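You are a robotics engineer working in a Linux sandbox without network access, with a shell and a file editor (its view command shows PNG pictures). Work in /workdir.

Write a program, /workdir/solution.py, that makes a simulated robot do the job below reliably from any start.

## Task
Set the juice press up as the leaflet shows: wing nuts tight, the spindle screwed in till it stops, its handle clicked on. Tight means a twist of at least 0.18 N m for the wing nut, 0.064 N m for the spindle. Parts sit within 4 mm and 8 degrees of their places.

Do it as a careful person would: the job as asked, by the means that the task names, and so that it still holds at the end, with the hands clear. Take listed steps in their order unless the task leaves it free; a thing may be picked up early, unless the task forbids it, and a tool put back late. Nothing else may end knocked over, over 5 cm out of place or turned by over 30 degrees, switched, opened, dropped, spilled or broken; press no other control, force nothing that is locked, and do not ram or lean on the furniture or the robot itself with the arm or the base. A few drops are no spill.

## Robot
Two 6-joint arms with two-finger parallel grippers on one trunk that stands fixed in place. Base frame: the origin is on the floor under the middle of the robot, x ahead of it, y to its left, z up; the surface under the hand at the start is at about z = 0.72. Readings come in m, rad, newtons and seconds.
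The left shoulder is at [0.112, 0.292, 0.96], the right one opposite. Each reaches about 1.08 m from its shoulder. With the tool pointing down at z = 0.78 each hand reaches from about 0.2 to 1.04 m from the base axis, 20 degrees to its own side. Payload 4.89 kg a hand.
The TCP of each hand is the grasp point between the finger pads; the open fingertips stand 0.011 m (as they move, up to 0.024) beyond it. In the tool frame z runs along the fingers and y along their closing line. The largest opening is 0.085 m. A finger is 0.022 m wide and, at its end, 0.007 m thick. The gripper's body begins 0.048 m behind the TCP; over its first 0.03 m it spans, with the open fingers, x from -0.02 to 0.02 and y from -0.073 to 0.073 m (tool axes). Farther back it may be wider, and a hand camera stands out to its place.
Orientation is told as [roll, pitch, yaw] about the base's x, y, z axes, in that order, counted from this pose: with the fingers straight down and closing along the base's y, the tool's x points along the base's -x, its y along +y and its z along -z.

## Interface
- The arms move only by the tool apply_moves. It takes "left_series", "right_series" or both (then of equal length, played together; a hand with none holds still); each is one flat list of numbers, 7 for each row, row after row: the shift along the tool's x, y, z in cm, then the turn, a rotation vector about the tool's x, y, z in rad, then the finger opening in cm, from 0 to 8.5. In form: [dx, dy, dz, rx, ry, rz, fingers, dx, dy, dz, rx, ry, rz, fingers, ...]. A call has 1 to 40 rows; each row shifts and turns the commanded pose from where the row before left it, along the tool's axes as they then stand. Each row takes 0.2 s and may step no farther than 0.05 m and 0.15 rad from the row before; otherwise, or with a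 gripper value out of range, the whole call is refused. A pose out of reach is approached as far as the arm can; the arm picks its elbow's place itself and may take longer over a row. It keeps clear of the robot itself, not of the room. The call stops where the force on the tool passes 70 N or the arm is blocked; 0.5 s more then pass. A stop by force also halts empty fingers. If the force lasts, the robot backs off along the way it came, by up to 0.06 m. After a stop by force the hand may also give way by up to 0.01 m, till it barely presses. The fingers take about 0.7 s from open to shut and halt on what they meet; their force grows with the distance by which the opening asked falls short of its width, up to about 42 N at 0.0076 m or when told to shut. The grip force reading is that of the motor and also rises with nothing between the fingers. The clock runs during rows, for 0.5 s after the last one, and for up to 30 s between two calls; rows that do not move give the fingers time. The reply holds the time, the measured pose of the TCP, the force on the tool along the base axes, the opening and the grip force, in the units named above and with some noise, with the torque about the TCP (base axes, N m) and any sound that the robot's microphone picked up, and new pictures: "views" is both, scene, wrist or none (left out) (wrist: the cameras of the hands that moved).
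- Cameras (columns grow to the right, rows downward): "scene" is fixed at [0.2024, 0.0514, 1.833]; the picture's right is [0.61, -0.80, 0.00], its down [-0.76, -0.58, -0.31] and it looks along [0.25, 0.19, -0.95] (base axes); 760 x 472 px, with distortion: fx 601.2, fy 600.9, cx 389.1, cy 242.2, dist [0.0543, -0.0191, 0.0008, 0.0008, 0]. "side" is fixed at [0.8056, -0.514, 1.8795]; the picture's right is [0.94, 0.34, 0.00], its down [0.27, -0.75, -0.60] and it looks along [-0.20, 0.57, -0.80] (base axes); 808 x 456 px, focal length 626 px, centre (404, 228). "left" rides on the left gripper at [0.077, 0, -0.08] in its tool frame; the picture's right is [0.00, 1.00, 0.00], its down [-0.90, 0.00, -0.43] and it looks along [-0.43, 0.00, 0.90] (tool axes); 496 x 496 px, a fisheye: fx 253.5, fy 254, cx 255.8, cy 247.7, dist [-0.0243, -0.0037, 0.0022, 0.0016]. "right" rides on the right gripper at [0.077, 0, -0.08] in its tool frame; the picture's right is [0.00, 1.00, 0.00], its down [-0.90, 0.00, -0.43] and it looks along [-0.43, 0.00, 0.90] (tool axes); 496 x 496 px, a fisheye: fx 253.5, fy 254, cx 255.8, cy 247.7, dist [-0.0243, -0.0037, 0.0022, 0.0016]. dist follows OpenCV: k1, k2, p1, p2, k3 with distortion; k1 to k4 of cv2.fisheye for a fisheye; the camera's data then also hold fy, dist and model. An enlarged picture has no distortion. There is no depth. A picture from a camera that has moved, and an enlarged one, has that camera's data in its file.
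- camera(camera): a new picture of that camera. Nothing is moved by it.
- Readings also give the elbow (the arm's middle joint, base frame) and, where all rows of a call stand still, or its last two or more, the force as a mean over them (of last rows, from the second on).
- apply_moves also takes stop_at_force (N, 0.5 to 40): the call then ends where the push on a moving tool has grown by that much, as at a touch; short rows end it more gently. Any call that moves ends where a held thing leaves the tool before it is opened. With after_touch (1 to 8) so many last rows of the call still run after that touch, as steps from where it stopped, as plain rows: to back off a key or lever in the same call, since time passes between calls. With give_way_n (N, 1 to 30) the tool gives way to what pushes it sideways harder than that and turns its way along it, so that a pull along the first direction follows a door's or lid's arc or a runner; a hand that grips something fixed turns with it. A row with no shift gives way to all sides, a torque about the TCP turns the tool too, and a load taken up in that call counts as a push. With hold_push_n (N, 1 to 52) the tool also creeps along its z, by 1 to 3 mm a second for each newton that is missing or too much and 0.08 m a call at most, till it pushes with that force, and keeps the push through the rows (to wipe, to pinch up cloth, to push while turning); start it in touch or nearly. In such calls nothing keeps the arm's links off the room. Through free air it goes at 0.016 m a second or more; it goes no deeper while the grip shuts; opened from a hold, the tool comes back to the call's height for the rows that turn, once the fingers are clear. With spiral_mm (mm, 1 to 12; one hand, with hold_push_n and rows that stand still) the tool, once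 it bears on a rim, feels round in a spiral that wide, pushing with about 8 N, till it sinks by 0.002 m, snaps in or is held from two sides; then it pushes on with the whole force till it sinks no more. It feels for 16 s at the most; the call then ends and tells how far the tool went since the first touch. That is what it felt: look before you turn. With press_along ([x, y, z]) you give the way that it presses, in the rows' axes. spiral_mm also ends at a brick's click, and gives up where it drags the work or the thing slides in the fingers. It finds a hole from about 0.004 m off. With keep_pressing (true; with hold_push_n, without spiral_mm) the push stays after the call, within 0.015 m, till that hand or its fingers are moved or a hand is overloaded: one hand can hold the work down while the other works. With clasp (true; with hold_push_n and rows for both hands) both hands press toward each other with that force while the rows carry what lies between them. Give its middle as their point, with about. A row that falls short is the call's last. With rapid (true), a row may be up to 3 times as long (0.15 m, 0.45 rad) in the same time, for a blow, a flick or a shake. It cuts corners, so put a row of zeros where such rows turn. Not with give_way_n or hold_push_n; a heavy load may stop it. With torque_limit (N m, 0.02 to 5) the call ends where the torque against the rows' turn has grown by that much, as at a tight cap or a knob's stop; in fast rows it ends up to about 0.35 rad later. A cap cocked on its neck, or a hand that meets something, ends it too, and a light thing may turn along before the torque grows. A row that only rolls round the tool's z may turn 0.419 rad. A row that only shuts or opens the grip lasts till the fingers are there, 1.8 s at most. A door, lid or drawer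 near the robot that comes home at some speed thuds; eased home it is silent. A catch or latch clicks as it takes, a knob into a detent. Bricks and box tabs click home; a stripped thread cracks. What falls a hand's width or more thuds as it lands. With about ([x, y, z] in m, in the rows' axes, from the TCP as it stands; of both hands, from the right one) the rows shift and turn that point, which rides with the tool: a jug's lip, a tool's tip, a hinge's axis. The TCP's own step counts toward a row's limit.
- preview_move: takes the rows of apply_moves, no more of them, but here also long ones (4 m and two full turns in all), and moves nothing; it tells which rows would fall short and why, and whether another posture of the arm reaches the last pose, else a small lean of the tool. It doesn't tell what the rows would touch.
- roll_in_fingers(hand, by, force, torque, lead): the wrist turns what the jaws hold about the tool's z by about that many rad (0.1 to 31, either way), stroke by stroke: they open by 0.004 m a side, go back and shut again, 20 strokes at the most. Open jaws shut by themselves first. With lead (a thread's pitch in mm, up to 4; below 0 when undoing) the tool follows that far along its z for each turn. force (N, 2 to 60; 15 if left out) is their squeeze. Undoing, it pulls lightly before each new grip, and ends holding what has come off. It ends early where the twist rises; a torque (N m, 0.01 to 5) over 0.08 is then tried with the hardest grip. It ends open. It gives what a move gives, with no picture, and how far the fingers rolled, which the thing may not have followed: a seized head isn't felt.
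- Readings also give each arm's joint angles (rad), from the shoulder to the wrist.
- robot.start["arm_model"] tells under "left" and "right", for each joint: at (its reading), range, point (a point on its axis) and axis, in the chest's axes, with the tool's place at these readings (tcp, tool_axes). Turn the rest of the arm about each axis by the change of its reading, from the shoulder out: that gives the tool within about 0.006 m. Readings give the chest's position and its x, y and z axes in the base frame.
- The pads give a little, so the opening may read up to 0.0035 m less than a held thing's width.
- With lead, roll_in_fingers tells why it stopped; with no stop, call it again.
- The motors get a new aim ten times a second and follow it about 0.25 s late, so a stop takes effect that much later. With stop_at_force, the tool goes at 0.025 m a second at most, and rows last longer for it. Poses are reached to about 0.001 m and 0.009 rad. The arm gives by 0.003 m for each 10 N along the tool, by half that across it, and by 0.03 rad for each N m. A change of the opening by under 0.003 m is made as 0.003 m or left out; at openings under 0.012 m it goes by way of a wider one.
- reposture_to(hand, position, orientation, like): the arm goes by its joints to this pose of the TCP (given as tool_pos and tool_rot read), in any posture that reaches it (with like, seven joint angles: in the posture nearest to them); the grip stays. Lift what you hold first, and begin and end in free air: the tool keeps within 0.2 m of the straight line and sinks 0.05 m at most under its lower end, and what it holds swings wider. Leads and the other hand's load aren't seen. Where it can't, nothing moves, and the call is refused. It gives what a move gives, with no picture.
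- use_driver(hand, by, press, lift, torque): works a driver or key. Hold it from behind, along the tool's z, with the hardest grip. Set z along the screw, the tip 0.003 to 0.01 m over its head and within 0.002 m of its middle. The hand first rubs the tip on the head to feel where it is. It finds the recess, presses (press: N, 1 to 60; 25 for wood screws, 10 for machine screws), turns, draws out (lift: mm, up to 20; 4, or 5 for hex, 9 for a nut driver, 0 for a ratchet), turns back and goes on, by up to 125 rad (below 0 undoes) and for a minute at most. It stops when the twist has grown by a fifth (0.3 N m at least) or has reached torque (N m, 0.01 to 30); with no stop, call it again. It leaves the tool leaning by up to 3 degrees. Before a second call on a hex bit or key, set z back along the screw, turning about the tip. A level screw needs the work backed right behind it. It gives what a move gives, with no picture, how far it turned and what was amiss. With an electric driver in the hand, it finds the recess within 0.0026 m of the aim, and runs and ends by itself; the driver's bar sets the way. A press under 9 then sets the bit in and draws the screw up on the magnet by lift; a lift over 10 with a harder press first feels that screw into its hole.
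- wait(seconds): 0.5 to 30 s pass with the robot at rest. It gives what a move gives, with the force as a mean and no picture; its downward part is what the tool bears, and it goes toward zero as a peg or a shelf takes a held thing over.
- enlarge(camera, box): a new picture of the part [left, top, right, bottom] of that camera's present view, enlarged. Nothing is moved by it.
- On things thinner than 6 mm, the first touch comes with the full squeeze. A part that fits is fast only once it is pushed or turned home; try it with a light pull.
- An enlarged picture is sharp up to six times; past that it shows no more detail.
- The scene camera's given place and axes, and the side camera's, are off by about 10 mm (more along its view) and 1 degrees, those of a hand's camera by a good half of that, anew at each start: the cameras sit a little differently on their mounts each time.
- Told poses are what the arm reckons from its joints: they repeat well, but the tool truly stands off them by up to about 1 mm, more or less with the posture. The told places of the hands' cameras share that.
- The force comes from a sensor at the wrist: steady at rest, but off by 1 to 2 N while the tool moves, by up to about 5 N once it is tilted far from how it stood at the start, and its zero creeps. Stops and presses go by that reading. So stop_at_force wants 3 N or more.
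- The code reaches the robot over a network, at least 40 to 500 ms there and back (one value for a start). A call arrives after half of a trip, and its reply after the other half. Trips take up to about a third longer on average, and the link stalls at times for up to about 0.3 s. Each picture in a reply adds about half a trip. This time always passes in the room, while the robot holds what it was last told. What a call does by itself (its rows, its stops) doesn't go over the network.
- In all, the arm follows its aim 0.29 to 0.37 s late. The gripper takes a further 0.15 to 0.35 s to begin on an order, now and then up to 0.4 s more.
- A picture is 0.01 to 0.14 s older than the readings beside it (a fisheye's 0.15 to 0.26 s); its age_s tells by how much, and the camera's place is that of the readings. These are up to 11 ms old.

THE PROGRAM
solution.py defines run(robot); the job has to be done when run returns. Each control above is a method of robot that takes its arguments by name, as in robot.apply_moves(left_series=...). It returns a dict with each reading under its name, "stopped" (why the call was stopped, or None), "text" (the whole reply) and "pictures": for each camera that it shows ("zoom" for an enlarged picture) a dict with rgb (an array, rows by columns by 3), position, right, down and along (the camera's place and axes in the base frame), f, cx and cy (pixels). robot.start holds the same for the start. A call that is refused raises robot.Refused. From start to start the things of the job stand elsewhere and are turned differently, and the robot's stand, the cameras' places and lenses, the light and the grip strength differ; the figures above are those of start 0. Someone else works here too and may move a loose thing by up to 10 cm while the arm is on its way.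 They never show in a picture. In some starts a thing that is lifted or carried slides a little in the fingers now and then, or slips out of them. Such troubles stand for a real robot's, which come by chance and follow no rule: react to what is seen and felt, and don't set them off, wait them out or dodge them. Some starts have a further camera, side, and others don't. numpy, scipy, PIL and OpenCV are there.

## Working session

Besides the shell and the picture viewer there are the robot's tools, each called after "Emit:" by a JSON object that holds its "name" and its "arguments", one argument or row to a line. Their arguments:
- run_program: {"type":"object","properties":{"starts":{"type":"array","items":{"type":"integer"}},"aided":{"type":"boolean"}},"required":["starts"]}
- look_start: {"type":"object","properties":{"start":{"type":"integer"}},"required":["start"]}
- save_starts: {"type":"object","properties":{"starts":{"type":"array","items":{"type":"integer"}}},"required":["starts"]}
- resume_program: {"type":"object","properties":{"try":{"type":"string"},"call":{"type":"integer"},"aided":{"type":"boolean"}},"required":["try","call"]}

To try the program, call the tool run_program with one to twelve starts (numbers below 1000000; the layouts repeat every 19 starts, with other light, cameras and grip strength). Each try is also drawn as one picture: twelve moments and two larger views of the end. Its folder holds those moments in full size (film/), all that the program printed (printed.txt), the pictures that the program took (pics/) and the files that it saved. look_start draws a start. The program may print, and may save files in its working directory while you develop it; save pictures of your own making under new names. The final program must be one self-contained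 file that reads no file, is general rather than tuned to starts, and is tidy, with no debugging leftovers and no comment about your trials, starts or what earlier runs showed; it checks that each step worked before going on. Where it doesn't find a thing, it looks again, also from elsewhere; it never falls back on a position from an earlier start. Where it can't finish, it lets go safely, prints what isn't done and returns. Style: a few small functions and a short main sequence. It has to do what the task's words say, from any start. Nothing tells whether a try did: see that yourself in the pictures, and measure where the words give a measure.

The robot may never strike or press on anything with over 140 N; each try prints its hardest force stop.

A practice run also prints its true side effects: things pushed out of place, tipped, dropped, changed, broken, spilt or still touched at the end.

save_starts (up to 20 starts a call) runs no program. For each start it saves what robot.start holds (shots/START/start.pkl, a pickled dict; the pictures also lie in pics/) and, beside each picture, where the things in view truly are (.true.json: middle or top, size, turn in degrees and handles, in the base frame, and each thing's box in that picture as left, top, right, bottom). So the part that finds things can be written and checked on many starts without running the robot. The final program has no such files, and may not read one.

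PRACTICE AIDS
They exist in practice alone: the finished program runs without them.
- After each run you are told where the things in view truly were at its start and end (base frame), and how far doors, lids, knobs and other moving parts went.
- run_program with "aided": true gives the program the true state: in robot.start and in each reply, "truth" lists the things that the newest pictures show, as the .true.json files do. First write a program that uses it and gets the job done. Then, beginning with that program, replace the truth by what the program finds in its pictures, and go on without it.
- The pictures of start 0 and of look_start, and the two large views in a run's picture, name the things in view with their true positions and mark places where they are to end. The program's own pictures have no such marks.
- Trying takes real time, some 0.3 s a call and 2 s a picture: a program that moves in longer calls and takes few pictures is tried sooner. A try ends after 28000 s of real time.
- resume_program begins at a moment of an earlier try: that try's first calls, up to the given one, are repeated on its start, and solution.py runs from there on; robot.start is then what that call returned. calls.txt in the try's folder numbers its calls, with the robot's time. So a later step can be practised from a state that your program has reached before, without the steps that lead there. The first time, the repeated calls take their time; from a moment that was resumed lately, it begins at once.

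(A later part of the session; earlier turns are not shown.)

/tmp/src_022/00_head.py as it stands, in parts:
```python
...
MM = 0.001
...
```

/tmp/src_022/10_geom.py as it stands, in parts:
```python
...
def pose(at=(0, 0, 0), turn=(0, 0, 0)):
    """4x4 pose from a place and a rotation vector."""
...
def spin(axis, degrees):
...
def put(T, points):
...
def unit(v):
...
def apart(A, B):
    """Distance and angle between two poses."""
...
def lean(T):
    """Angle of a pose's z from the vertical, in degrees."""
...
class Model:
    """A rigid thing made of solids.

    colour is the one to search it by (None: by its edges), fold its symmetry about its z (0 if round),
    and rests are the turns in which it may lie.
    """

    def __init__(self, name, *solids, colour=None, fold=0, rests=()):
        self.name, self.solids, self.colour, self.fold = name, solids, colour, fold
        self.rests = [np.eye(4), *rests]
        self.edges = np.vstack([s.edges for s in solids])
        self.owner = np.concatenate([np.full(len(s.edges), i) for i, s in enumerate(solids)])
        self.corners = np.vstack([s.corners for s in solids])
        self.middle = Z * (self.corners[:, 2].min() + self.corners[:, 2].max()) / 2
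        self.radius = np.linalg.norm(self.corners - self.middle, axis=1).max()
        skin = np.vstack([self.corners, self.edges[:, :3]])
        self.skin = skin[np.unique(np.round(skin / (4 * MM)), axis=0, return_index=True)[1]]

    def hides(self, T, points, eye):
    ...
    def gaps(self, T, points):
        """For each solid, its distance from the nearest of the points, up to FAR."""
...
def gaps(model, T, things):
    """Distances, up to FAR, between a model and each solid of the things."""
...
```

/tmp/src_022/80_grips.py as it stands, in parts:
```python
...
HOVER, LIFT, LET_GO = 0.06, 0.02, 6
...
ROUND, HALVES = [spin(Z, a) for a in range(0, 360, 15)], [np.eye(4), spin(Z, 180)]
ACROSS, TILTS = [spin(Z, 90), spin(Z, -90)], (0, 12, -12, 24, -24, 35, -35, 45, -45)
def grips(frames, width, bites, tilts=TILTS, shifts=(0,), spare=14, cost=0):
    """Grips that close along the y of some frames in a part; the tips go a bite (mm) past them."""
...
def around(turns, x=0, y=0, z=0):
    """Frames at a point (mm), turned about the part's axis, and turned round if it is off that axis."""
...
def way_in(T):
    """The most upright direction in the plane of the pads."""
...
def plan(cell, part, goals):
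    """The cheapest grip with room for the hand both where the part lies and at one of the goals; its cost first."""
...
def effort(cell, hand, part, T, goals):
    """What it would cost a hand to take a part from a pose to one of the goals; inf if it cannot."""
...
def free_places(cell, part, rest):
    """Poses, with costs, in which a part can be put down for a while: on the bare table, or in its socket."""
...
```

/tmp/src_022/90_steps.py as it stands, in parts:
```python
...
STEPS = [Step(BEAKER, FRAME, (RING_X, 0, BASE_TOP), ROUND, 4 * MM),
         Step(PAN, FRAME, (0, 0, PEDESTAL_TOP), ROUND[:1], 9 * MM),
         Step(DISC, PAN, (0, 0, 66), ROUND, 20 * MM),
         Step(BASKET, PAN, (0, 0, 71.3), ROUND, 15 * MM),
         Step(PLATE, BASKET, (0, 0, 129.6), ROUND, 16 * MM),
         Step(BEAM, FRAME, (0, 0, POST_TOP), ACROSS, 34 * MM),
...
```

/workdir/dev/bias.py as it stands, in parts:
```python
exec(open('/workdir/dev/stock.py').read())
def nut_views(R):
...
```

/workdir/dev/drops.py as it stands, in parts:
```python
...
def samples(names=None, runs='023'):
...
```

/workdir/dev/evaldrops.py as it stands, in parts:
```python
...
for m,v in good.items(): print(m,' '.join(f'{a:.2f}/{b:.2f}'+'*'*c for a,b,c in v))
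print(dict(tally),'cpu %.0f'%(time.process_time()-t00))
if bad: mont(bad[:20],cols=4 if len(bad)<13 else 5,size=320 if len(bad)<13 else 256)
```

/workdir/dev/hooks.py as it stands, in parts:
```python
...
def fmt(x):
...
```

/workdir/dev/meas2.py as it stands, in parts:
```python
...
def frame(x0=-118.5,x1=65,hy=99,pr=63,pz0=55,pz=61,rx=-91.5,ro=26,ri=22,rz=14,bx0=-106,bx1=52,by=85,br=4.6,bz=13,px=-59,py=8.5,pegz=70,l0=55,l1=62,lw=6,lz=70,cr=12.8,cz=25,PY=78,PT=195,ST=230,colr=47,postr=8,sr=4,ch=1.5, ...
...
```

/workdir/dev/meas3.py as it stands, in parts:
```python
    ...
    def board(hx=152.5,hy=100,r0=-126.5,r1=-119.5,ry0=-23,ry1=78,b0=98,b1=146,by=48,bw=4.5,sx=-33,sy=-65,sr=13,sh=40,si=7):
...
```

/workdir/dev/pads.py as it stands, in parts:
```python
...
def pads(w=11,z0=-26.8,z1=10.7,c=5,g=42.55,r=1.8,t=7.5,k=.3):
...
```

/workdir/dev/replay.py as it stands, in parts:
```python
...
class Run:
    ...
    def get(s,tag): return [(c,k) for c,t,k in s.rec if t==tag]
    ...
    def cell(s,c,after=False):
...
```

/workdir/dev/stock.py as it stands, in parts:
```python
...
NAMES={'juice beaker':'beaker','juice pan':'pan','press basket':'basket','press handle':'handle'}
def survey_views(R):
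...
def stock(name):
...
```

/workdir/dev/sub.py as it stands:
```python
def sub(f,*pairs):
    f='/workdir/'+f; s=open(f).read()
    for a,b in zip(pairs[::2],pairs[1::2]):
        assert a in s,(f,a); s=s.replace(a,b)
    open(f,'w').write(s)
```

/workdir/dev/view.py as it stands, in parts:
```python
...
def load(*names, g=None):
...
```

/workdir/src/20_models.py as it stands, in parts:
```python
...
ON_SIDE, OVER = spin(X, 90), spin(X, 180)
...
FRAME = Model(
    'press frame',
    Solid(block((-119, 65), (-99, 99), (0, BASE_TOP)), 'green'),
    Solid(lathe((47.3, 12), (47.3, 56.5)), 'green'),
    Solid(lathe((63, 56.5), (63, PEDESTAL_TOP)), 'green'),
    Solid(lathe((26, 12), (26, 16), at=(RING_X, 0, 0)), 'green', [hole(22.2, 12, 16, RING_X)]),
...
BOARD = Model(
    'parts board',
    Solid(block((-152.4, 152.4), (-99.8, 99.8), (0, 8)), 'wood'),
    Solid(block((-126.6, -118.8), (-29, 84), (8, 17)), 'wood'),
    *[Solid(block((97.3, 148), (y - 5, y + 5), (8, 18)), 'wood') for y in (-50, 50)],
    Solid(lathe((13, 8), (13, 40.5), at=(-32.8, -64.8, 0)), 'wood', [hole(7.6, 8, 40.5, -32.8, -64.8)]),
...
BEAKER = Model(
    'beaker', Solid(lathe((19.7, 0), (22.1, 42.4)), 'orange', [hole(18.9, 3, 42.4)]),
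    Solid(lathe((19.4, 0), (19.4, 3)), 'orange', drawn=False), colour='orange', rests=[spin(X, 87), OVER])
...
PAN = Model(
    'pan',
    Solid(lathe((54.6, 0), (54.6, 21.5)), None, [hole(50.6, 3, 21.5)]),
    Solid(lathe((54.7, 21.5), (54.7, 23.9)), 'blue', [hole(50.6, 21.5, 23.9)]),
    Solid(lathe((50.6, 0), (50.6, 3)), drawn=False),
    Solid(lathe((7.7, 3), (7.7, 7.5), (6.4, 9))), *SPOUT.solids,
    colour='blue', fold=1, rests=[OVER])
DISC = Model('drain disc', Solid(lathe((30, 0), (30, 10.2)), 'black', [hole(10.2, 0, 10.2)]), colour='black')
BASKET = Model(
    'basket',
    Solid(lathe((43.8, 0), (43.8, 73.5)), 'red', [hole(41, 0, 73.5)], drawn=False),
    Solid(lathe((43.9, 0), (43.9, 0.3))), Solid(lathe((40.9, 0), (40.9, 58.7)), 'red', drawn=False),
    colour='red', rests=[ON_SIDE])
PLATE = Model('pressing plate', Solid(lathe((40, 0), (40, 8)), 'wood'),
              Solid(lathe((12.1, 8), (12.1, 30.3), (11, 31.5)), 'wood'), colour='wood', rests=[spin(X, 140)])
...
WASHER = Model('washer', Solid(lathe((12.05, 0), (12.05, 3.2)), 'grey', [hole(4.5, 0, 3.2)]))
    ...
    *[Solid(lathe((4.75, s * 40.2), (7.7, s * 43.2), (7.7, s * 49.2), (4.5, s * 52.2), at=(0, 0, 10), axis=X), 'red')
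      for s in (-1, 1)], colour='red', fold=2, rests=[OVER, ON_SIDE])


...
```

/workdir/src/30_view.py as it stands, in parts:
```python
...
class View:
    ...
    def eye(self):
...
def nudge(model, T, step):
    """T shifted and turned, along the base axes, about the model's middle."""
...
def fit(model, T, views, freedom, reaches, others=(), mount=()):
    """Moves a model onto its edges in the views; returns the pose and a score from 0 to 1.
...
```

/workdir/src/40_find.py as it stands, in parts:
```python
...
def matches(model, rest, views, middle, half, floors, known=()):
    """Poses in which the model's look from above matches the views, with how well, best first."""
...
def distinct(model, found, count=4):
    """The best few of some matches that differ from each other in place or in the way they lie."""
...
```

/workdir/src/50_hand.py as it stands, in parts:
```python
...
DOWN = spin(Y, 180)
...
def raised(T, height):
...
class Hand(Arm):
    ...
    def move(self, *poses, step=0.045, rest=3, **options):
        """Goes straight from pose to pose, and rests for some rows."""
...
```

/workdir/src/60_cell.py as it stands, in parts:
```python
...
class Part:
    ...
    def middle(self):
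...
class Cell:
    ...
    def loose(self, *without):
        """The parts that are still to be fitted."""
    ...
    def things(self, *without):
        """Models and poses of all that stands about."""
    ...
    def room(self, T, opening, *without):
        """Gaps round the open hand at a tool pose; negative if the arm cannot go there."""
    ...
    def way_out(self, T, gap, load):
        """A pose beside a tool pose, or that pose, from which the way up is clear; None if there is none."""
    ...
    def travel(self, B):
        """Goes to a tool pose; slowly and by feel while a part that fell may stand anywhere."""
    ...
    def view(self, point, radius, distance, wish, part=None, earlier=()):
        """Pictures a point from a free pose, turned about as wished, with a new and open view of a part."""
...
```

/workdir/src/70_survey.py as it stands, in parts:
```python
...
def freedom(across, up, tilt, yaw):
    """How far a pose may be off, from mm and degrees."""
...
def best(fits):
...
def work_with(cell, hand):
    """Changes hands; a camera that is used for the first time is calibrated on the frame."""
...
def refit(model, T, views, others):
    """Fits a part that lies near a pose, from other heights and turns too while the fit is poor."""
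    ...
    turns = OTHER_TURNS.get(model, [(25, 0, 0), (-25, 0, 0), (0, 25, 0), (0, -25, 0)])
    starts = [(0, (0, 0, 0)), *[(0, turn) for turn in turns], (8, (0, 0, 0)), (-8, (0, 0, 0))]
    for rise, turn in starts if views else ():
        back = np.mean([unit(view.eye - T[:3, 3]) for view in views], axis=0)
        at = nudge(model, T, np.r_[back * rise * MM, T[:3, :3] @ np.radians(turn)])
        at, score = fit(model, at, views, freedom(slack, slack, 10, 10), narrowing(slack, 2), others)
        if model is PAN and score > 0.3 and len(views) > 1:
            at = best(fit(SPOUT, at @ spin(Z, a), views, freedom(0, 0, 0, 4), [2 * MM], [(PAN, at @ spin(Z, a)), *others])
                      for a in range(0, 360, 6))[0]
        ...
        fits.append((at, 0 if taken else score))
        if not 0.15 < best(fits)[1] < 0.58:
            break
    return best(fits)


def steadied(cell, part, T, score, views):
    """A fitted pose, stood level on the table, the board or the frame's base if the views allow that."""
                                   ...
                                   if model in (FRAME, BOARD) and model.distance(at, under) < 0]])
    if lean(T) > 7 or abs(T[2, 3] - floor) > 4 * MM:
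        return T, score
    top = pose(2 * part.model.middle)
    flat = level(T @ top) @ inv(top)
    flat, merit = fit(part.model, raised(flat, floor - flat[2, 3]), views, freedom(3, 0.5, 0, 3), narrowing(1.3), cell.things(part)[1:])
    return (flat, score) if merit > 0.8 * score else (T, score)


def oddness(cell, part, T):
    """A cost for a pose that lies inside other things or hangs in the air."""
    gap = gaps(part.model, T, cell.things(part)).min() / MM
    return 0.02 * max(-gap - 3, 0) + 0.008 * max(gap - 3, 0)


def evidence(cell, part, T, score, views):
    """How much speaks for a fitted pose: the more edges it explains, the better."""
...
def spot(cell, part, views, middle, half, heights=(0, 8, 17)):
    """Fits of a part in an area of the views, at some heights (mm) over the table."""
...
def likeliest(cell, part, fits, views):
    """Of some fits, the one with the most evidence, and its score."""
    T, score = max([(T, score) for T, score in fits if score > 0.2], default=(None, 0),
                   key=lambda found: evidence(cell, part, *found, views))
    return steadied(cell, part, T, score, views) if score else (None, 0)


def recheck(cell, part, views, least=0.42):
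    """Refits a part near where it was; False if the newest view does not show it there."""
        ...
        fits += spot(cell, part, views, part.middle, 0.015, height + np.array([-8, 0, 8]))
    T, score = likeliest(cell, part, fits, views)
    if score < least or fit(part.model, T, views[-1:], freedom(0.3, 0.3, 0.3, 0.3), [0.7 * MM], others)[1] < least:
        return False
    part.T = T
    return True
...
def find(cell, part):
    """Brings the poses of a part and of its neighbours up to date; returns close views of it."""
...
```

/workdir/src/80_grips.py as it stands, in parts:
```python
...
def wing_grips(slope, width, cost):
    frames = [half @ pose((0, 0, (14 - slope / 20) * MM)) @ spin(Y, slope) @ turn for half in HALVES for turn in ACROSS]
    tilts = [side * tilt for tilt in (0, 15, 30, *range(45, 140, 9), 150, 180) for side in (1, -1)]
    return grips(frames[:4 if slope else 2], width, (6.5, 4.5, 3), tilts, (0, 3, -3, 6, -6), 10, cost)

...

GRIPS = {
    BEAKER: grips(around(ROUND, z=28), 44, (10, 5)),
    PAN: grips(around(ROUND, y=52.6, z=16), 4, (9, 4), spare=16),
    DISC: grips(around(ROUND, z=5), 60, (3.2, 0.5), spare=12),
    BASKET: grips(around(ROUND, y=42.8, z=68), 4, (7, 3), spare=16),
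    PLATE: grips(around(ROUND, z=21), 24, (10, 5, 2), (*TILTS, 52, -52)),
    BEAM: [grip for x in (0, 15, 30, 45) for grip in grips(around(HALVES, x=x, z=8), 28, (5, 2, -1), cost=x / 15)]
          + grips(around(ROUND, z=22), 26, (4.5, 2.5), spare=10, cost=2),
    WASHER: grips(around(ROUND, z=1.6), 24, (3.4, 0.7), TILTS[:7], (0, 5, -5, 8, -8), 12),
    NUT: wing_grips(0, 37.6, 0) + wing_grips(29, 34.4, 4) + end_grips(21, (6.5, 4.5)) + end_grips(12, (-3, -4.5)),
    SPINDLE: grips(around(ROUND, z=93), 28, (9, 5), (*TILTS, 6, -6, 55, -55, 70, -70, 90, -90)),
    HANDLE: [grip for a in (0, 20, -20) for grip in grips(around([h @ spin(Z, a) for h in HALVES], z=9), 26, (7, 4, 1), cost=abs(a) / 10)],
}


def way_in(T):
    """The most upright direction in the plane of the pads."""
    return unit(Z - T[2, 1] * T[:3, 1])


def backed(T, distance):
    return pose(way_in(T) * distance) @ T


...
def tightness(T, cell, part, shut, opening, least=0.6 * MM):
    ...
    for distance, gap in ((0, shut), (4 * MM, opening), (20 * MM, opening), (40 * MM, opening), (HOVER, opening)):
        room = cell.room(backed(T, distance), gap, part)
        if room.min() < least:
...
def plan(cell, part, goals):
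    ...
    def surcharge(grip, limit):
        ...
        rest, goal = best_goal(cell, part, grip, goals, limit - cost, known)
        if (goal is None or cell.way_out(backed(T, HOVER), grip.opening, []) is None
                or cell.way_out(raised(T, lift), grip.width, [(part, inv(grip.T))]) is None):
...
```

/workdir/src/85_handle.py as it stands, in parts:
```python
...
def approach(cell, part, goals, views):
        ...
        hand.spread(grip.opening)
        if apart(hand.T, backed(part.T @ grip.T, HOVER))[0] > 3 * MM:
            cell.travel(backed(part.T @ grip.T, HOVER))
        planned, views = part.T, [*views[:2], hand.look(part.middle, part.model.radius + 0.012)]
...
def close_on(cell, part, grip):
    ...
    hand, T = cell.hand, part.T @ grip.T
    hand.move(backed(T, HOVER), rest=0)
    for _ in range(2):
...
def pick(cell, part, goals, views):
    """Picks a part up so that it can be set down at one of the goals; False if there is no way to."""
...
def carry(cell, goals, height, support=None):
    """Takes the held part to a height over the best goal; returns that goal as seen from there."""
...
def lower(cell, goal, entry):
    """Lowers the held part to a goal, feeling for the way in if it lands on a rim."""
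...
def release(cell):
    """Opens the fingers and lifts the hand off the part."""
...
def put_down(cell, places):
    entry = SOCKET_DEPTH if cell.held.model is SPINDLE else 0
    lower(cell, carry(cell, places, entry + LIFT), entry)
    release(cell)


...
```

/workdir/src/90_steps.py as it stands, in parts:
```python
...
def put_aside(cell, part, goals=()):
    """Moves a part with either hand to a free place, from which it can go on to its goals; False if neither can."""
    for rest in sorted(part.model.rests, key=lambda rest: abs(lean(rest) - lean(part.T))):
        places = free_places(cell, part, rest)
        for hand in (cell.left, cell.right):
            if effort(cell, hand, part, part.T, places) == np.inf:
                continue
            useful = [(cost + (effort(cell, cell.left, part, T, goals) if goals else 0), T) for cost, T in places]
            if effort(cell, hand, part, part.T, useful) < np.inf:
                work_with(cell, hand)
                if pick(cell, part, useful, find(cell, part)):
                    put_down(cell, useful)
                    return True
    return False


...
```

```bash
cd /workdir; export OMP_NUM_THREADS=1 OPENBLAS_NUM_THREADS=1; python - <<'E'
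exec(open('/workdir/dev/sub.py').read())
sub('src/70_survey.py','''    """A cost for a pose that lies inside other things or hangs in the air."""
    gap = gaps(part.model, T, cell.things(part)).min() / MM
    return 0.02 * max(-gap - 3, 0) + 0.008 * max(gap - 3, 0)
''','''    """A cost for a pose that lies inside fixed things or hangs in the air."""
    fixed, any_thing = (gaps(part.model, T, cell.things(part, *left_out)).min() / MM for left_out in (cell.loose(), ()))
    return 0.02 * max(-fixed - 3, 0) + 0.008 * max(any_thing - 3, 0)
''')
E
python /tmp/a.py | tail -5; cat > dev/evalstock.py <<'E'
exec(open('/workdir/dev/stock.py').read())
import re
TRUTH={}
def truth_of(R):
    # where the run itself later found each part (first close look)
    out={}
    for c,t,k in R.rec:
        if t=='find':
            for i,x in enumerate(k['state']['parts']):
                pass
    return out
names=sys.argv[1:]
for name in names:
    t0=time.process_time()
    R=Run(name); cal,views=survey_views(R); cell=R.cell(cal,True); cell.frame.T=R.F
    ref=[x[0] for x in R.get('survey')[0][1]['state']['parts']]
    for p in cell.parts[1:]: p.T=None
    o=[]
    for p in cell.parts[1:]:
        p.T,sc=likeliest(cell,p,spot(cell,p,views,put(R.F,-.11*X),.38),views)
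        same=[T for q,T in zip(cell.parts,ref) if q.model is p.model and T is not None]
        if p.T is None: o.append(f'{p.model.name}:NONE'); continue
        T=min(same,key=lambda T:np.linalg.norm(put(T-p.T,p.model.middle))); d=np.linalg.norm(put(T-p.T,p.model.middle))*1e3; a=np.degrees(np.arccos(np.clip(T[:3,2]@p.T[:3,2],-1,1)))
        if p.model.fold: a=min(np.degrees(apart(T@spin(Z,k*360/p.model.fold),p.T)[1]) for k in range(p.model.fold))
        if d>2.5 or a>8 or sc<.4 and p.model is not BOARD: o.append(f'{p.model.name}:{d:.0f}mm/{a:.0f}d/{sc:.2f}')
    c0=min(R.looks); v=R.view(c0); ahead=np.array([.65,.22,.72]); fr=distinct(FRAME,matches(FRAME,np.eye(4),[v],ahead,.35,[.72]))
    print(name,*o,'| frame',[(round(np.linalg.norm(put(T,FRAME.solids[0].middle)-put(R.F,FRAME.solids[0].middle))*1e3)) for T in fr[:2]],'cpu %.0f'%(time.process_time()-t0),flush=True)
E
timeout 500 python dev/evalstock.py $(cd runs; ls -d 021_*)
```

```text
fit [ -2.  12. -15.] [-0.64 -0.76 -0.11] 0.3 -4.002541116271275
fit [  6.   0. -30.] [0.59 0.7  0.39] 0.37 -5.293429746049129
fit [-0.  2. -1.] [ 0.75 -0.66  0.01] 0.76 9.580575786740736
fit [-61.  76.   6.] [-0.33  0.92 -0.21] 0.11 -2.3805307355407868
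[('<-230.4,6.1,42.8 l89.5 y49>', np.float64(0.76))]
021_start19 | frame [20, 11] cpu 36
021_start20 cross beam:11mm/177d/0.51 wing nut:1mm/9d/0.50 wing nut:3mm/4d/0.43 | frame [27, 12] cpu 35Traceback (most recent call last):
  File "/workdir/dev/evalstock.py", line 23, in <module>
    T=min(same,key=lambda T:np.linalg.norm(put(T-p.T,p.model.middle))); d=np.linalg.norm(put(T-p.T,p.model.middle))*1e3; a=np.degrees(np.arccos(np.clip(T[:3,2]@p.T[:3,2],-1,1)))
ValueError: min() iterable argument is empty
```

```bash
cd /workdir; export OMP_NUM_THREADS=1 OPENBLAS_NUM_THREADS=1; cat > /tmp/a.py <<'E'
exec(open('/workdir/dev/stock.py').read())
R=Run('021_start20'); cal,views=survey_views(R); cell=R.cell(cal,True); cell.frame.T=R.F
ref=[x[0] for x in R.get('survey')[0][1]['state']['parts']]
for p in cell.parts[2:]: p.T=None
cell.board.T=ref[1]; p=cell.parts[2]; print(R.fmt(ref[2]))
for T,sc in spot(cell,p,views,put(R.F,-.11*X),.38): print(R.fmt(T),round(sc,2),round(evidence(cell,p,T,sc,views),1),round(oddness(cell,p,T),2))
E
python /tmp/a.py; grep "cross beam" runs/021_start20/notes.txt | head -3
```

```text
<85.4,-297.5,15.3 l35.4 y172>
<89.6,-299.9,2.0 l31.8 y172> 0.33 -2.1 0.22
<84.5,-307.2,27.0 l142.0 y172> 0.51 7.2 0.02
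<86.0,-300.4,11.6 l39.6 y-5> 0.39 4.2 0.02
<-322.0,386.8,18.8 l113.3 y1> 0.26 -3.4 0.26
<-313.6,366.7,25.2 l66.4 y-177> 0.08 -6.4 0.3
[146 394s]   find cross beam <85.1,-297.6,15.3 l32.9 y172> 0.692
[162 440s]   confirm cross beam <-0.4,-0.3,194.7 l0.3 y90> 0.622
[162 440s] do DONE cross beam
```

```bash
cd /workdir; export OMP_NUM_THREADS=1 OPENBLAS_NUM_THREADS=1; python - <<'E'
exec(open('/workdir/dev/sub.py').read())
sub('src/70_survey.py','''    starts = [(0, (0, 0, 0)), *[(0, turn) for turn in turns], (8, (0, 0, 0)), (-8, (0, 0, 0))]
    for rise, turn in starts if views else ():
        back = np.mean([unit(view.eye - T[:3, 3]) for view in views], axis=0)
        at = nudge(model, T, np.r_[back * rise * MM, T[:3, :3] @ np.radians(turn)])
''','''    starts = [(0, (0, 0, 0)), *[(0, turn) for turn in turns], (8, (0, 0, 0)), (-8, (0, 0, 0))]
    for i, (rise, turn) in enumerate(starts + starts[1:] if views else ()):
        if i == len(starts):
            T = best(fits)[0]
        back = np.mean([unit(view.eye - T[:3, 3]) for view in views], axis=0)
        at = nudge(model, T, np.r_[back * rise * MM, T[:3, :3] @ np.radians(turn)])
''','''        if not 0.15 < best(fits)[1] < 0.58:''','''        if not (0.15 if i < len(turns) else 0.3) < best(fits)[1] < 0.58:''',
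'''    T, score = max([(T, score) for T, score in fits if score > 0.2], default=(None, 0),
                   key=lambda found: evidence(cell, part, *found, views))
''','''    fits = [(T, score) for T, score in fits if score > 0.2 and any(abs(lean(T) - lean(rest)) < 50 for rest in part.model.rests)]
    T, score = max(fits, key=lambda found: evidence(cell, part, *found, views), default=(None, 0))
''')
sub('dev/evalstock.py',"        T=min(same","        if not same: o.append(f'{p.model.name}:new{sc:.2f}'); continue\n        T=min(same")
E
python /tmp/a.py; timeout 560 python dev/evalstock.py $(cd runs; ls -d 021_*)
```

```text
<85.4,-297.5,15.3 l35.4 y172>
<85.4,-297.5,15.3 l35.4 y172> 0.57 10.1 0.0
<84.5,-307.3,26.9 l141.7 y172> 0.52 7.3 0.02
<85.4,-297.5,15.3 l35.4 y-8> 0.57 10.1 0.0
<-322.0,386.8,18.8 l113.3 y1> 0.26 -3.4 0.26
<-313.6,366.7,25.2 l66.4 y-177> 0.08 -6.4 0.3
021_start19 | frame [20, 11] cpu 40
021_start20 wing nut:1mm/9d/0.50 wing nut:3mm/4d/0.43 | frame [27, 12] cpu 38
021_start24 drain disc:5mm/4d/0.68 spindle:new0.55 wing nut:311mm/33d/0.42 | frame [13, 14] cpu 50
021_start25 wing nut:0mm/0d/0.39 washer:403mm/14d/0.34 | frame [25, 24] cpu 45
021_start26 | frame [21, 23] cpu 40
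021_start28 | frame [23, 29] cpu 39
021_start31 | frame [21, 26] cpu 34
021_start32 | frame [25, 47] cpu 37
021_start33 parts board:new0.38 | frame [16, 23] cpu 37
021_start34 parts board:new0.38 | frame [20, 17] cpu 38
021_start35 drain disc:new0.64 spindle:new0.63 wing nut:441mm/66d/0.46 | frame [21, 23] cpu 35
021_start36 | frame [19, 20] cpu 37
```

```bash
cd /workdir; export OMP_NUM_THREADS=1 OPENBLAS_NUM_THREADS=1; cat > dev/evalstock.py <<'E'
exec(open('/workdir/dev/stock.py').read())
def truths(n):
    out={}
    for f in glob.glob(f'/workdir/shots/{n%19}/**/*.true.json',recursive=True):
        d=json.load(open(f))
        for t in (d if isinstance(d,list) else d['things']):
            if 'centre' in t: out[(NAMES.get(t['name'],t['name']),tuple(t['centre']))]=t
    return out
for name in sys.argv[1:]:
    t0=time.process_time(); TR=truths(int(name.split('start')[1]))
    R=Run(name); cal,views=survey_views(R); cell=R.cell(cal,True); cell.frame.T=R.F
    for p in cell.parts[1:]: p.T=None
    o=[]
    for p in cell.parts[1:]:
        m=p.model; fits=spot(cell,p,views,put(R.F,-.11*X),.38); p.T,sc=likeliest(cell,p,fits,views)
        if p.T is None: o.append(f'{m.name}:NONE'); continue
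        c=put(p.T,(m.corners.min(0)+m.corners.max(0))/2); same=[t for k,t in TR.items() if k[0]==m.name]
        if not same: continue
        t=min(same,key=lambda t:np.linalg.norm(c-t['centre'])); d=np.linalg.norm(c-t['centre'])*1e3; a=abs(lean(p.T)-t['tilt'])
        if d>4 or a>10 or sc<.38 and m is not BOARD:
            o.append(f'{m.name}:{d:.0f}mm/{a:.0f}d/{sc:.2f}')
            if d>20: o.append(R.fmt(p.T)+str([(round(np.min([np.linalg.norm(put(T,m.middle)-t['centre']) for t in same])*1e3),round(float(s),2),round(float(evidence(cell,p,T,s,views)),1)) for T,s in fits if s>.2]))
    print(name,*o,'cpu %.0f'%(time.process_time()-t0),flush=True)
E
timeout 560 python dev/evalstock.py 021_start24 021_start25 021_start35 021_start33 019_start21 019_start22 019_start23 019_start27 019_start29 019_start30
```

```text
021_start24 cross beam:5mm/3d/0.42 drain disc:6mm/4d/0.68 wing nut:4mm/3d/0.42 cpu 42
021_start25 washer:402mm/13d/0.34 <57.7,176.0,6.4 l13.5 y-1>[(402, 0.34, 2.6)] cpu 37
021_start35 cpu 32
021_start33 cpu 35
019_start21 cpu 33
019_start22 wing nut:1mm/2d/0.34 washer:392mm/8d/0.34 <30.1,176.7,5.7 l15.7 y-1>[(392, 0.34, 2.2)] cpu 38
019_start23 washer:100mm/0d/0.57 <-101.6,-86.5,4.5 l25.6 y-0>[(501, 0.4, 1.7), (100, 0.57, 1.7)] washer:501mm/9d/0.40 <76.2,276.4,10.0 l34.6 y-10>[(501, 0.4, 1.7), (105, 0.25, -0.0)] cpu 36
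019_start27 wing nut:2mm/0d/0.35 cpu 34
019_start29 cpu 30
019_start30 wing nut:9mm/13d/0.51 cpu 33
```

```bash
cd /workdir; export OMP_NUM_THREADS=1 OPENBLAS_NUM_THREADS=1
python - <<'E'
exec(open('/workdir/dev/sub.py').read())
sub('src/70_survey.py','''    T, score = max(fits, key=lambda found: evidence(cell, part, *found, views), default=(None, 0))
    return steadied(cell, part, T, score, views) if score else (None, 0)
''','''    if not fits:
        return None, 0
    T, score = max(fits, key=lambda found: evidence(cell, part, *found, views))
    return steadied(cell, part, T, score, views), score - oddness(cell, part, T)
''','''    if lean(T) > 7 or abs(T[2, 3] - floor) > 4 * MM:
        return T, score
''','''    if lean(T) > 7 or abs(T[2, 3] - floor) > 4 * MM:
        return T
''','''    return (flat, score) if merit > 0.8 * score else (T, score)''','''    return flat if merit > 0.8 * score else T''',
'''def recheck(cell, part, views, least=0.42):''','''def recheck(cell, part, views):''',
'''    T, score = likeliest(cell, part, fits, views)
    if score < least or fit(part.model, T, views[-1:], freedom(0.3, 0.3, 0.3, 0.3), [0.7 * MM], others)[1] < least:
''','''    T, score = likeliest(cell, part, fits, views)
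    least = 0.5 if part.model is WASHER else 0.39
    if score < least or fit(part.model, T, views[-1:], freedom(0.3, 0.3, 0.3, 0.3), [0.7 * MM], others)[1] < least:
''')
sub('src/10_geom.py','''    colour is the one to search it by (None: by its edges), fold its symmetry about its z (0 if round),
    and rests are the turns in which it may lie.
    """

    def __init__(self, name, *solids, colour=None, fold=0, rests=()):
        self.name, self.solids, self.colour, self.fold = name, solids, colour, fold
        self.rests = [np.eye(4), *rests]
''','''    colour is the one to search it by, fold its symmetry about its z (0 if round), rests are
    the turns in which it may lie, and tips those from which it settles upright when let go.
    """

    def __init__(self, name, *solids, colour=None, fold=0, rests=(), tips=()):
        self.name, self.solids, self.colour, self.fold = name, solids, colour, fold
        self.rests, self.tips = [np.eye(4), *rests], list(tips)
''')
sub('src/20_models.py',"colour='blue', fold=1, rests=[OVER])","colour='blue', fold=1, rests=[OVER], tips=[spin(Y, 38), spin(Y, 52)])",
"colour='red', fold=2, rests=[OVER, ON_SIDE])","\n    colour='red', fold=2, rests=[OVER, ON_SIDE], tips=[spin(X, 35), spin(X, 45), spin(Y, 60), spin(Y, 70)])",
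"for s in (-1, 1)], \n","for s in (-1, 1)],\n")
sub('src/80_grips.py','''GRIPS = {
    BEAKER: grips(around(ROUND, z=28), 44, (10, 5)),
    PAN: grips(around(ROUND, y=52.6, z=16), 4, (9, 4), spare=16),
''','''def either_way(*angles):
    return [side * angle for angle in angles for side in (1, -1)]


GRIPS = {
    BEAKER: grips(around(ROUND, z=28), 43, (10, 5), (*TILTS, *either_way(55, 135))),
    PAN: grips(around(ROUND, y=52.6, z=16), 4, (9, 4), spare=16)
         + grips(around(HALVES[:1], x=-66, z=8.8), 10.4, (4, 2), either_way(108, 118, 135), (0, 2, -2)),
''','''    BASKET: grips(around(ROUND, y=42.8, z=68), 4, (7, 3), spare=16),
    PLATE: grips(around(ROUND, z=21), 24, (10, 5, 2), (*TILTS, 52, -52)),
''','''    BASKET: grips(around(ROUND, y=42.8, z=68), 4, (7, 3), spare=16)
            + grips(around(ROUND, y=42.8, z=66), 5, (8, 5), either_way(45, 60), (7, -7), 16),
    PLATE: grips(around(ROUND, z=21), 24, (10, 5, 2), (*TILTS, 52, -52))
           + grips(around(ROUND, z=21), 24, (4, 2), either_way(62, 68, 74), (3, -3, 6, -6)),
''','''          + grips(around(ROUND, z=22), 26, (4.5, 2.5), spare=10, cost=2),
''','''          + grips(around(ROUND, z=22), 26, (4.5, 2.5), spare=10, cost=2)
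          + grips(around(ACROSS, z=22), 26, (6, 4), either_way(58, 70), (8, -8), 10, 2),
''','''cost=abs(a) / 10)],
''','''cost=abs(a) / 10)]
            + grips(around(HALVES, z=9), 26, (4,), either_way(108, 115), (5, -5))
            + grips([frame @ spin(X, a) for frame in around(HALVES, x=26.5, z=10) for a in either_way(55, 65, 75)], 9.5, (3,), (0,), spare=10),
''','''    tilts = [side * tilt for tilt in (0, 15, 30, *range(45, 140, 9), 150, 180) for side in (1, -1)]
''','''    tilts = either_way(0, 15, 30, *range(45, 140, 9), 150, 180)
''','''def way_in(T):
    """The most upright direction in the plane of the pads."""
    return unit(Z - T[2, 1] * T[:3, 1])


def backed(T, distance):
    return pose(way_in(T) * distance) @ T
''','''def backed(T, distance, part=None):
    """A tool pose drawn up in the plane of the pads, or along the fingers where a part overhangs its grip."""
    overhung = part and part.model in (BASKET, PLATE) and lean(part.T) > 60
    return pose(distance * (-T[:3, 2] if overhung else unit(Z - T[2, 1] * T[:3, 1]))) @ T
''','room = cell.room(backed(T, distance), gap, part)','room = cell.room(backed(T, distance, part), gap, part)',
'cell.way_out(backed(T, HOVER), grip.opening, [])','cell.way_out(backed(T, HOVER, part), grip.opening, [])')
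sub('src/85_handle.py','''        if apart(hand.T, backed(part.T @ grip.T, HOVER))[0] > 3 * MM:
            cell.travel(backed(part.T @ grip.T, HOVER))''','''        hover = backed(part.T @ grip.T, HOVER, part)
        if apart(hand.T, hover)[0] > 3 * MM:
            cell.travel(hover)''','hand.move(backed(T, HOVER), rest=0)','hand.move(backed(T, HOVER, part), rest=0)',
'''    lower(cell, carry(cell, places, entry + LIFT), entry)
    release(cell)
''','''    lower(cell, carry(cell, places, entry + LIFT), entry)
    release(cell)
''')
sub('src/90_steps.py','''    for rest in sorted(part.model.rests, key=lambda rest: abs(lean(rest) - lean(part.T))):
        places = free_places(cell, part, rest)
        for hand in (cell.left, cell.right):
            if effort(cell, hand, part, part.T, places) == np.inf:
                continue
            useful = [(cost + (effort(cell, cell.left, part, T, goals) if goals else 0), T) for cost, T in places]
            if effort(cell, hand, part, part.T, useful) < np.inf:
                work_with(cell, hand)
                if pick(cell, part, useful, find(cell, part)):
                    put_down(cell, useful)
                    return True
    return False
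''','''    rests = sorted(part.model.rests, key=lambda rest: abs(lean(rest) - lean(part.T)))
    tips = part.model.tips if goals and lean(part.T) > 60 else []
    for turn in tips or rests:
        places = free_places(cell, part, turn)
        for hand in (cell.left, cell.right):
            if effort(cell, hand, part, part.T, places) == np.inf:
                continue
            useful = [(cost + (effort(cell, cell.left, part, T, goals) if goals and not tips else 0), T) for cost, T in places]
            if effort(cell, hand, part, part.T, useful) < np.inf:
                work_with(cell, hand)
                if pick(cell, part, useful, find(cell, part)):
                    put_down(cell, useful)
                    part.lost = bool(tips)
                    return True
    return False
''')
E
cat > dev/evalrecover.py <<'E'
exec(open('/workdir/dev/drops.py').read())
import os
cache=pickle.load(open('/tmp/found.pkl','rb')) if os.path.exists('/tmp/found.pkl') else {}
for s,R,cell,part,last,t,wide,close in samples(sys.argv[1:] or None):
    m=part.model
    if len(close)<2 or t['tilt']<30 or m in (DISC,WASHER): continue
    if (s,m.name) not in cache:
        part.lost=True; c=np.array(t['centre']); cache[s,m.name]=likeliest(cell,part,spot(cell,part,close,c,.02,(c[2]-cell.table-m.middle[2])*1e3+np.array([-16,-8,0,8])),close)[0]; pickle.dump(cache,open('/tmp/found.pkl','wb'))
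    part.T=cache[s,m.name]
    if part.T is None: continue
    for p in cell.loose(part):
        if p.T is not None and gaps(p.model,p.T,[(m,part.T)]).min()<-2*MM: p.T=None
    step=next(x for x in STEPS if x.model is m); place=cell.frame.T@pose(np.array(step.at)*MM); goals=[(0,raised(place,step.rise)@u) for u in step.turns]
    t0=time.process_time(); cost,grip=plan(cell,part,goals); o=''
    if grip: o=f'direct {cost:.1f} lean {lean(part.T@grip.T@DOWN):.0f}/{lean(grip.T@DOWN):.0f}'
    else:
        for turn in m.tips or m.rests:
            cost,grip=plan(cell,part,free_places(cell,part,turn))
            if grip: o+=f' via l{lean(turn):.0f} {cost:.1f} lean {lean(part.T@grip.T@DOWN):.0f}/{lean(turn@grip.T@DOWN):.0f};'
    print(s,m.name,R.fmt(part.T),o or 'NO','cpu %.0f'%(time.process_time()-t0),flush=True)
E
timeout 570 python dev/evalrecover.py
```

```text
0 basket <-237.4,108.8,47.7 l83.7 y-32> direct 4.5 lean 28/60 cpu 2
0 wing nut <157.8,-51.9,14.6 l126.7 y-129> NO cpu 1
0 pan <201.5,302.0,22.6 l179.7 y-158> NO cpu 0
1 spindle <-139.0,-153.3,6.8 l86.1 y-145> direct 4.3 lean 17/70 cpu 0
1 handle <82.7,63.4,22.6 l153.7 y37> NO cpu 0
1 beaker <-142.0,81.3,22.4 l89.4 y-148> direct 3.7 lean 44/45 cpu 1
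1 pan <32.7,198.0,22.8 l179.2 y1> NO cpu 0
12 spindle <-149.1,-243.9,13.2 l89.2 y-132> direct 4.2 lean 35/55 cpu 1
12 handle <77.2,-159.8,21.5 l90.5 y-29> direct 4.3 lean 26/65 cpu 0
12 beaker <-63.4,-48.2,31.1 l78.1 y-160> NO cpu 0
2 spindle <-94.8,-245.4,23.5 l90.8 y-123> NO cpu 1
2 beaker <-220.6,201.6,21.4 l88.3 y-103>  via l87 4.2 lean 47/48; via l180 4.7 lean 47/45; cpu 1
2 wing nut <61.0,-303.7,22.6 l127.1 y79> NO cpu 1
2 pan <-2.7,4.7,87.1 l175.4 y-19>  via l38 10.3 lean 69/70; via l52 8.5 lean 59/66; cpu 1
24 spindle <-65.7,-236.5,-26.3 l84.1 y-157> NO cpu 0
24 beaker <-185.6,118.5,13.7 l48.2 y-4> direct 1.7 lean 14/35 cpu 1
25 spindle <-179.6,-204.4,4.7 l84.2 y-124> direct 3.9 lean 30/55 cpu 1
27 spindle <-203.3,-168.6,3.6 l83.5 y-144> direct 3.7 lean 29/55 cpu 1
27 handle <-75.4,-252.1,26.8 l179.2 y161> NO cpu 0
29 spindle <166.6,94.5,-71.3 l23.5 y-1> NO cpu 0
29 beaker <-137.0,30.6,21.5 l87.8 y-37> NO cpu 1
29 wing nut <-222.3,-41.7,8.7 l90.0 y-153>  via l90 5.6 lean 36/36; cpu 7
3 spindle <-111.0,-205.0,-8.8 l86.9 y-82> NO cpu 0
3 pressing plate <-223.9,-73.4,30.4 l139.2 y44> NO cpu 0
4 handle <58.4,-121.9,18.7 l179.6 y6> NO cpu 0
4 wing nut <-350.0,-268.1,9.0 l90.2 y-126>  via l90 4.5 lean 9/12; cpu 1
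7 pressing plate <-141.7,310.5,31.3 l139.5 y-109> NO cpu 0
7 wing nut <65.5,-165.5,22.8 l125.1 y-39>  via l90 6.9 lean 36/12; cpu 3
9 spindle <-141.0,-136.3,5.1 l83.8 y-146> direct 4.2 lean 16/70 cpu 1
9 handle <-237.1,-180.6,18.8 l179.7 y132> NO cpu 0
9 basket <-174.4,-44.1,43.6 l89.6 y-130> NO cpu 1
9 pressing plate <-160.8,34.9,35.0 l128.7 y-40> NO cpu 0
9 wing nut <-23.7,-249.1,16.3 l90.5 y-111> direct 4.7 lean 37/54 cpu 1
```

```bash
cd /workdir && ls && wc -l src/*.py
```

```text
all_truth.txt
dev
pics
runs
shots
solution.py
src
start0
   25 src/00_head.py
  171 src/10_geom.py
  124 src/20_models.py
  170 src/30_view.py
  102 src/40_find.py
  147 src/50_hand.py
  138 src/60_cell.py
  242 src/70_survey.py
  147 src/80_grips.py
  159 src/85_handle.py
   96 src/87_fasten.py
  136 src/90_steps.py
 1657 total
```

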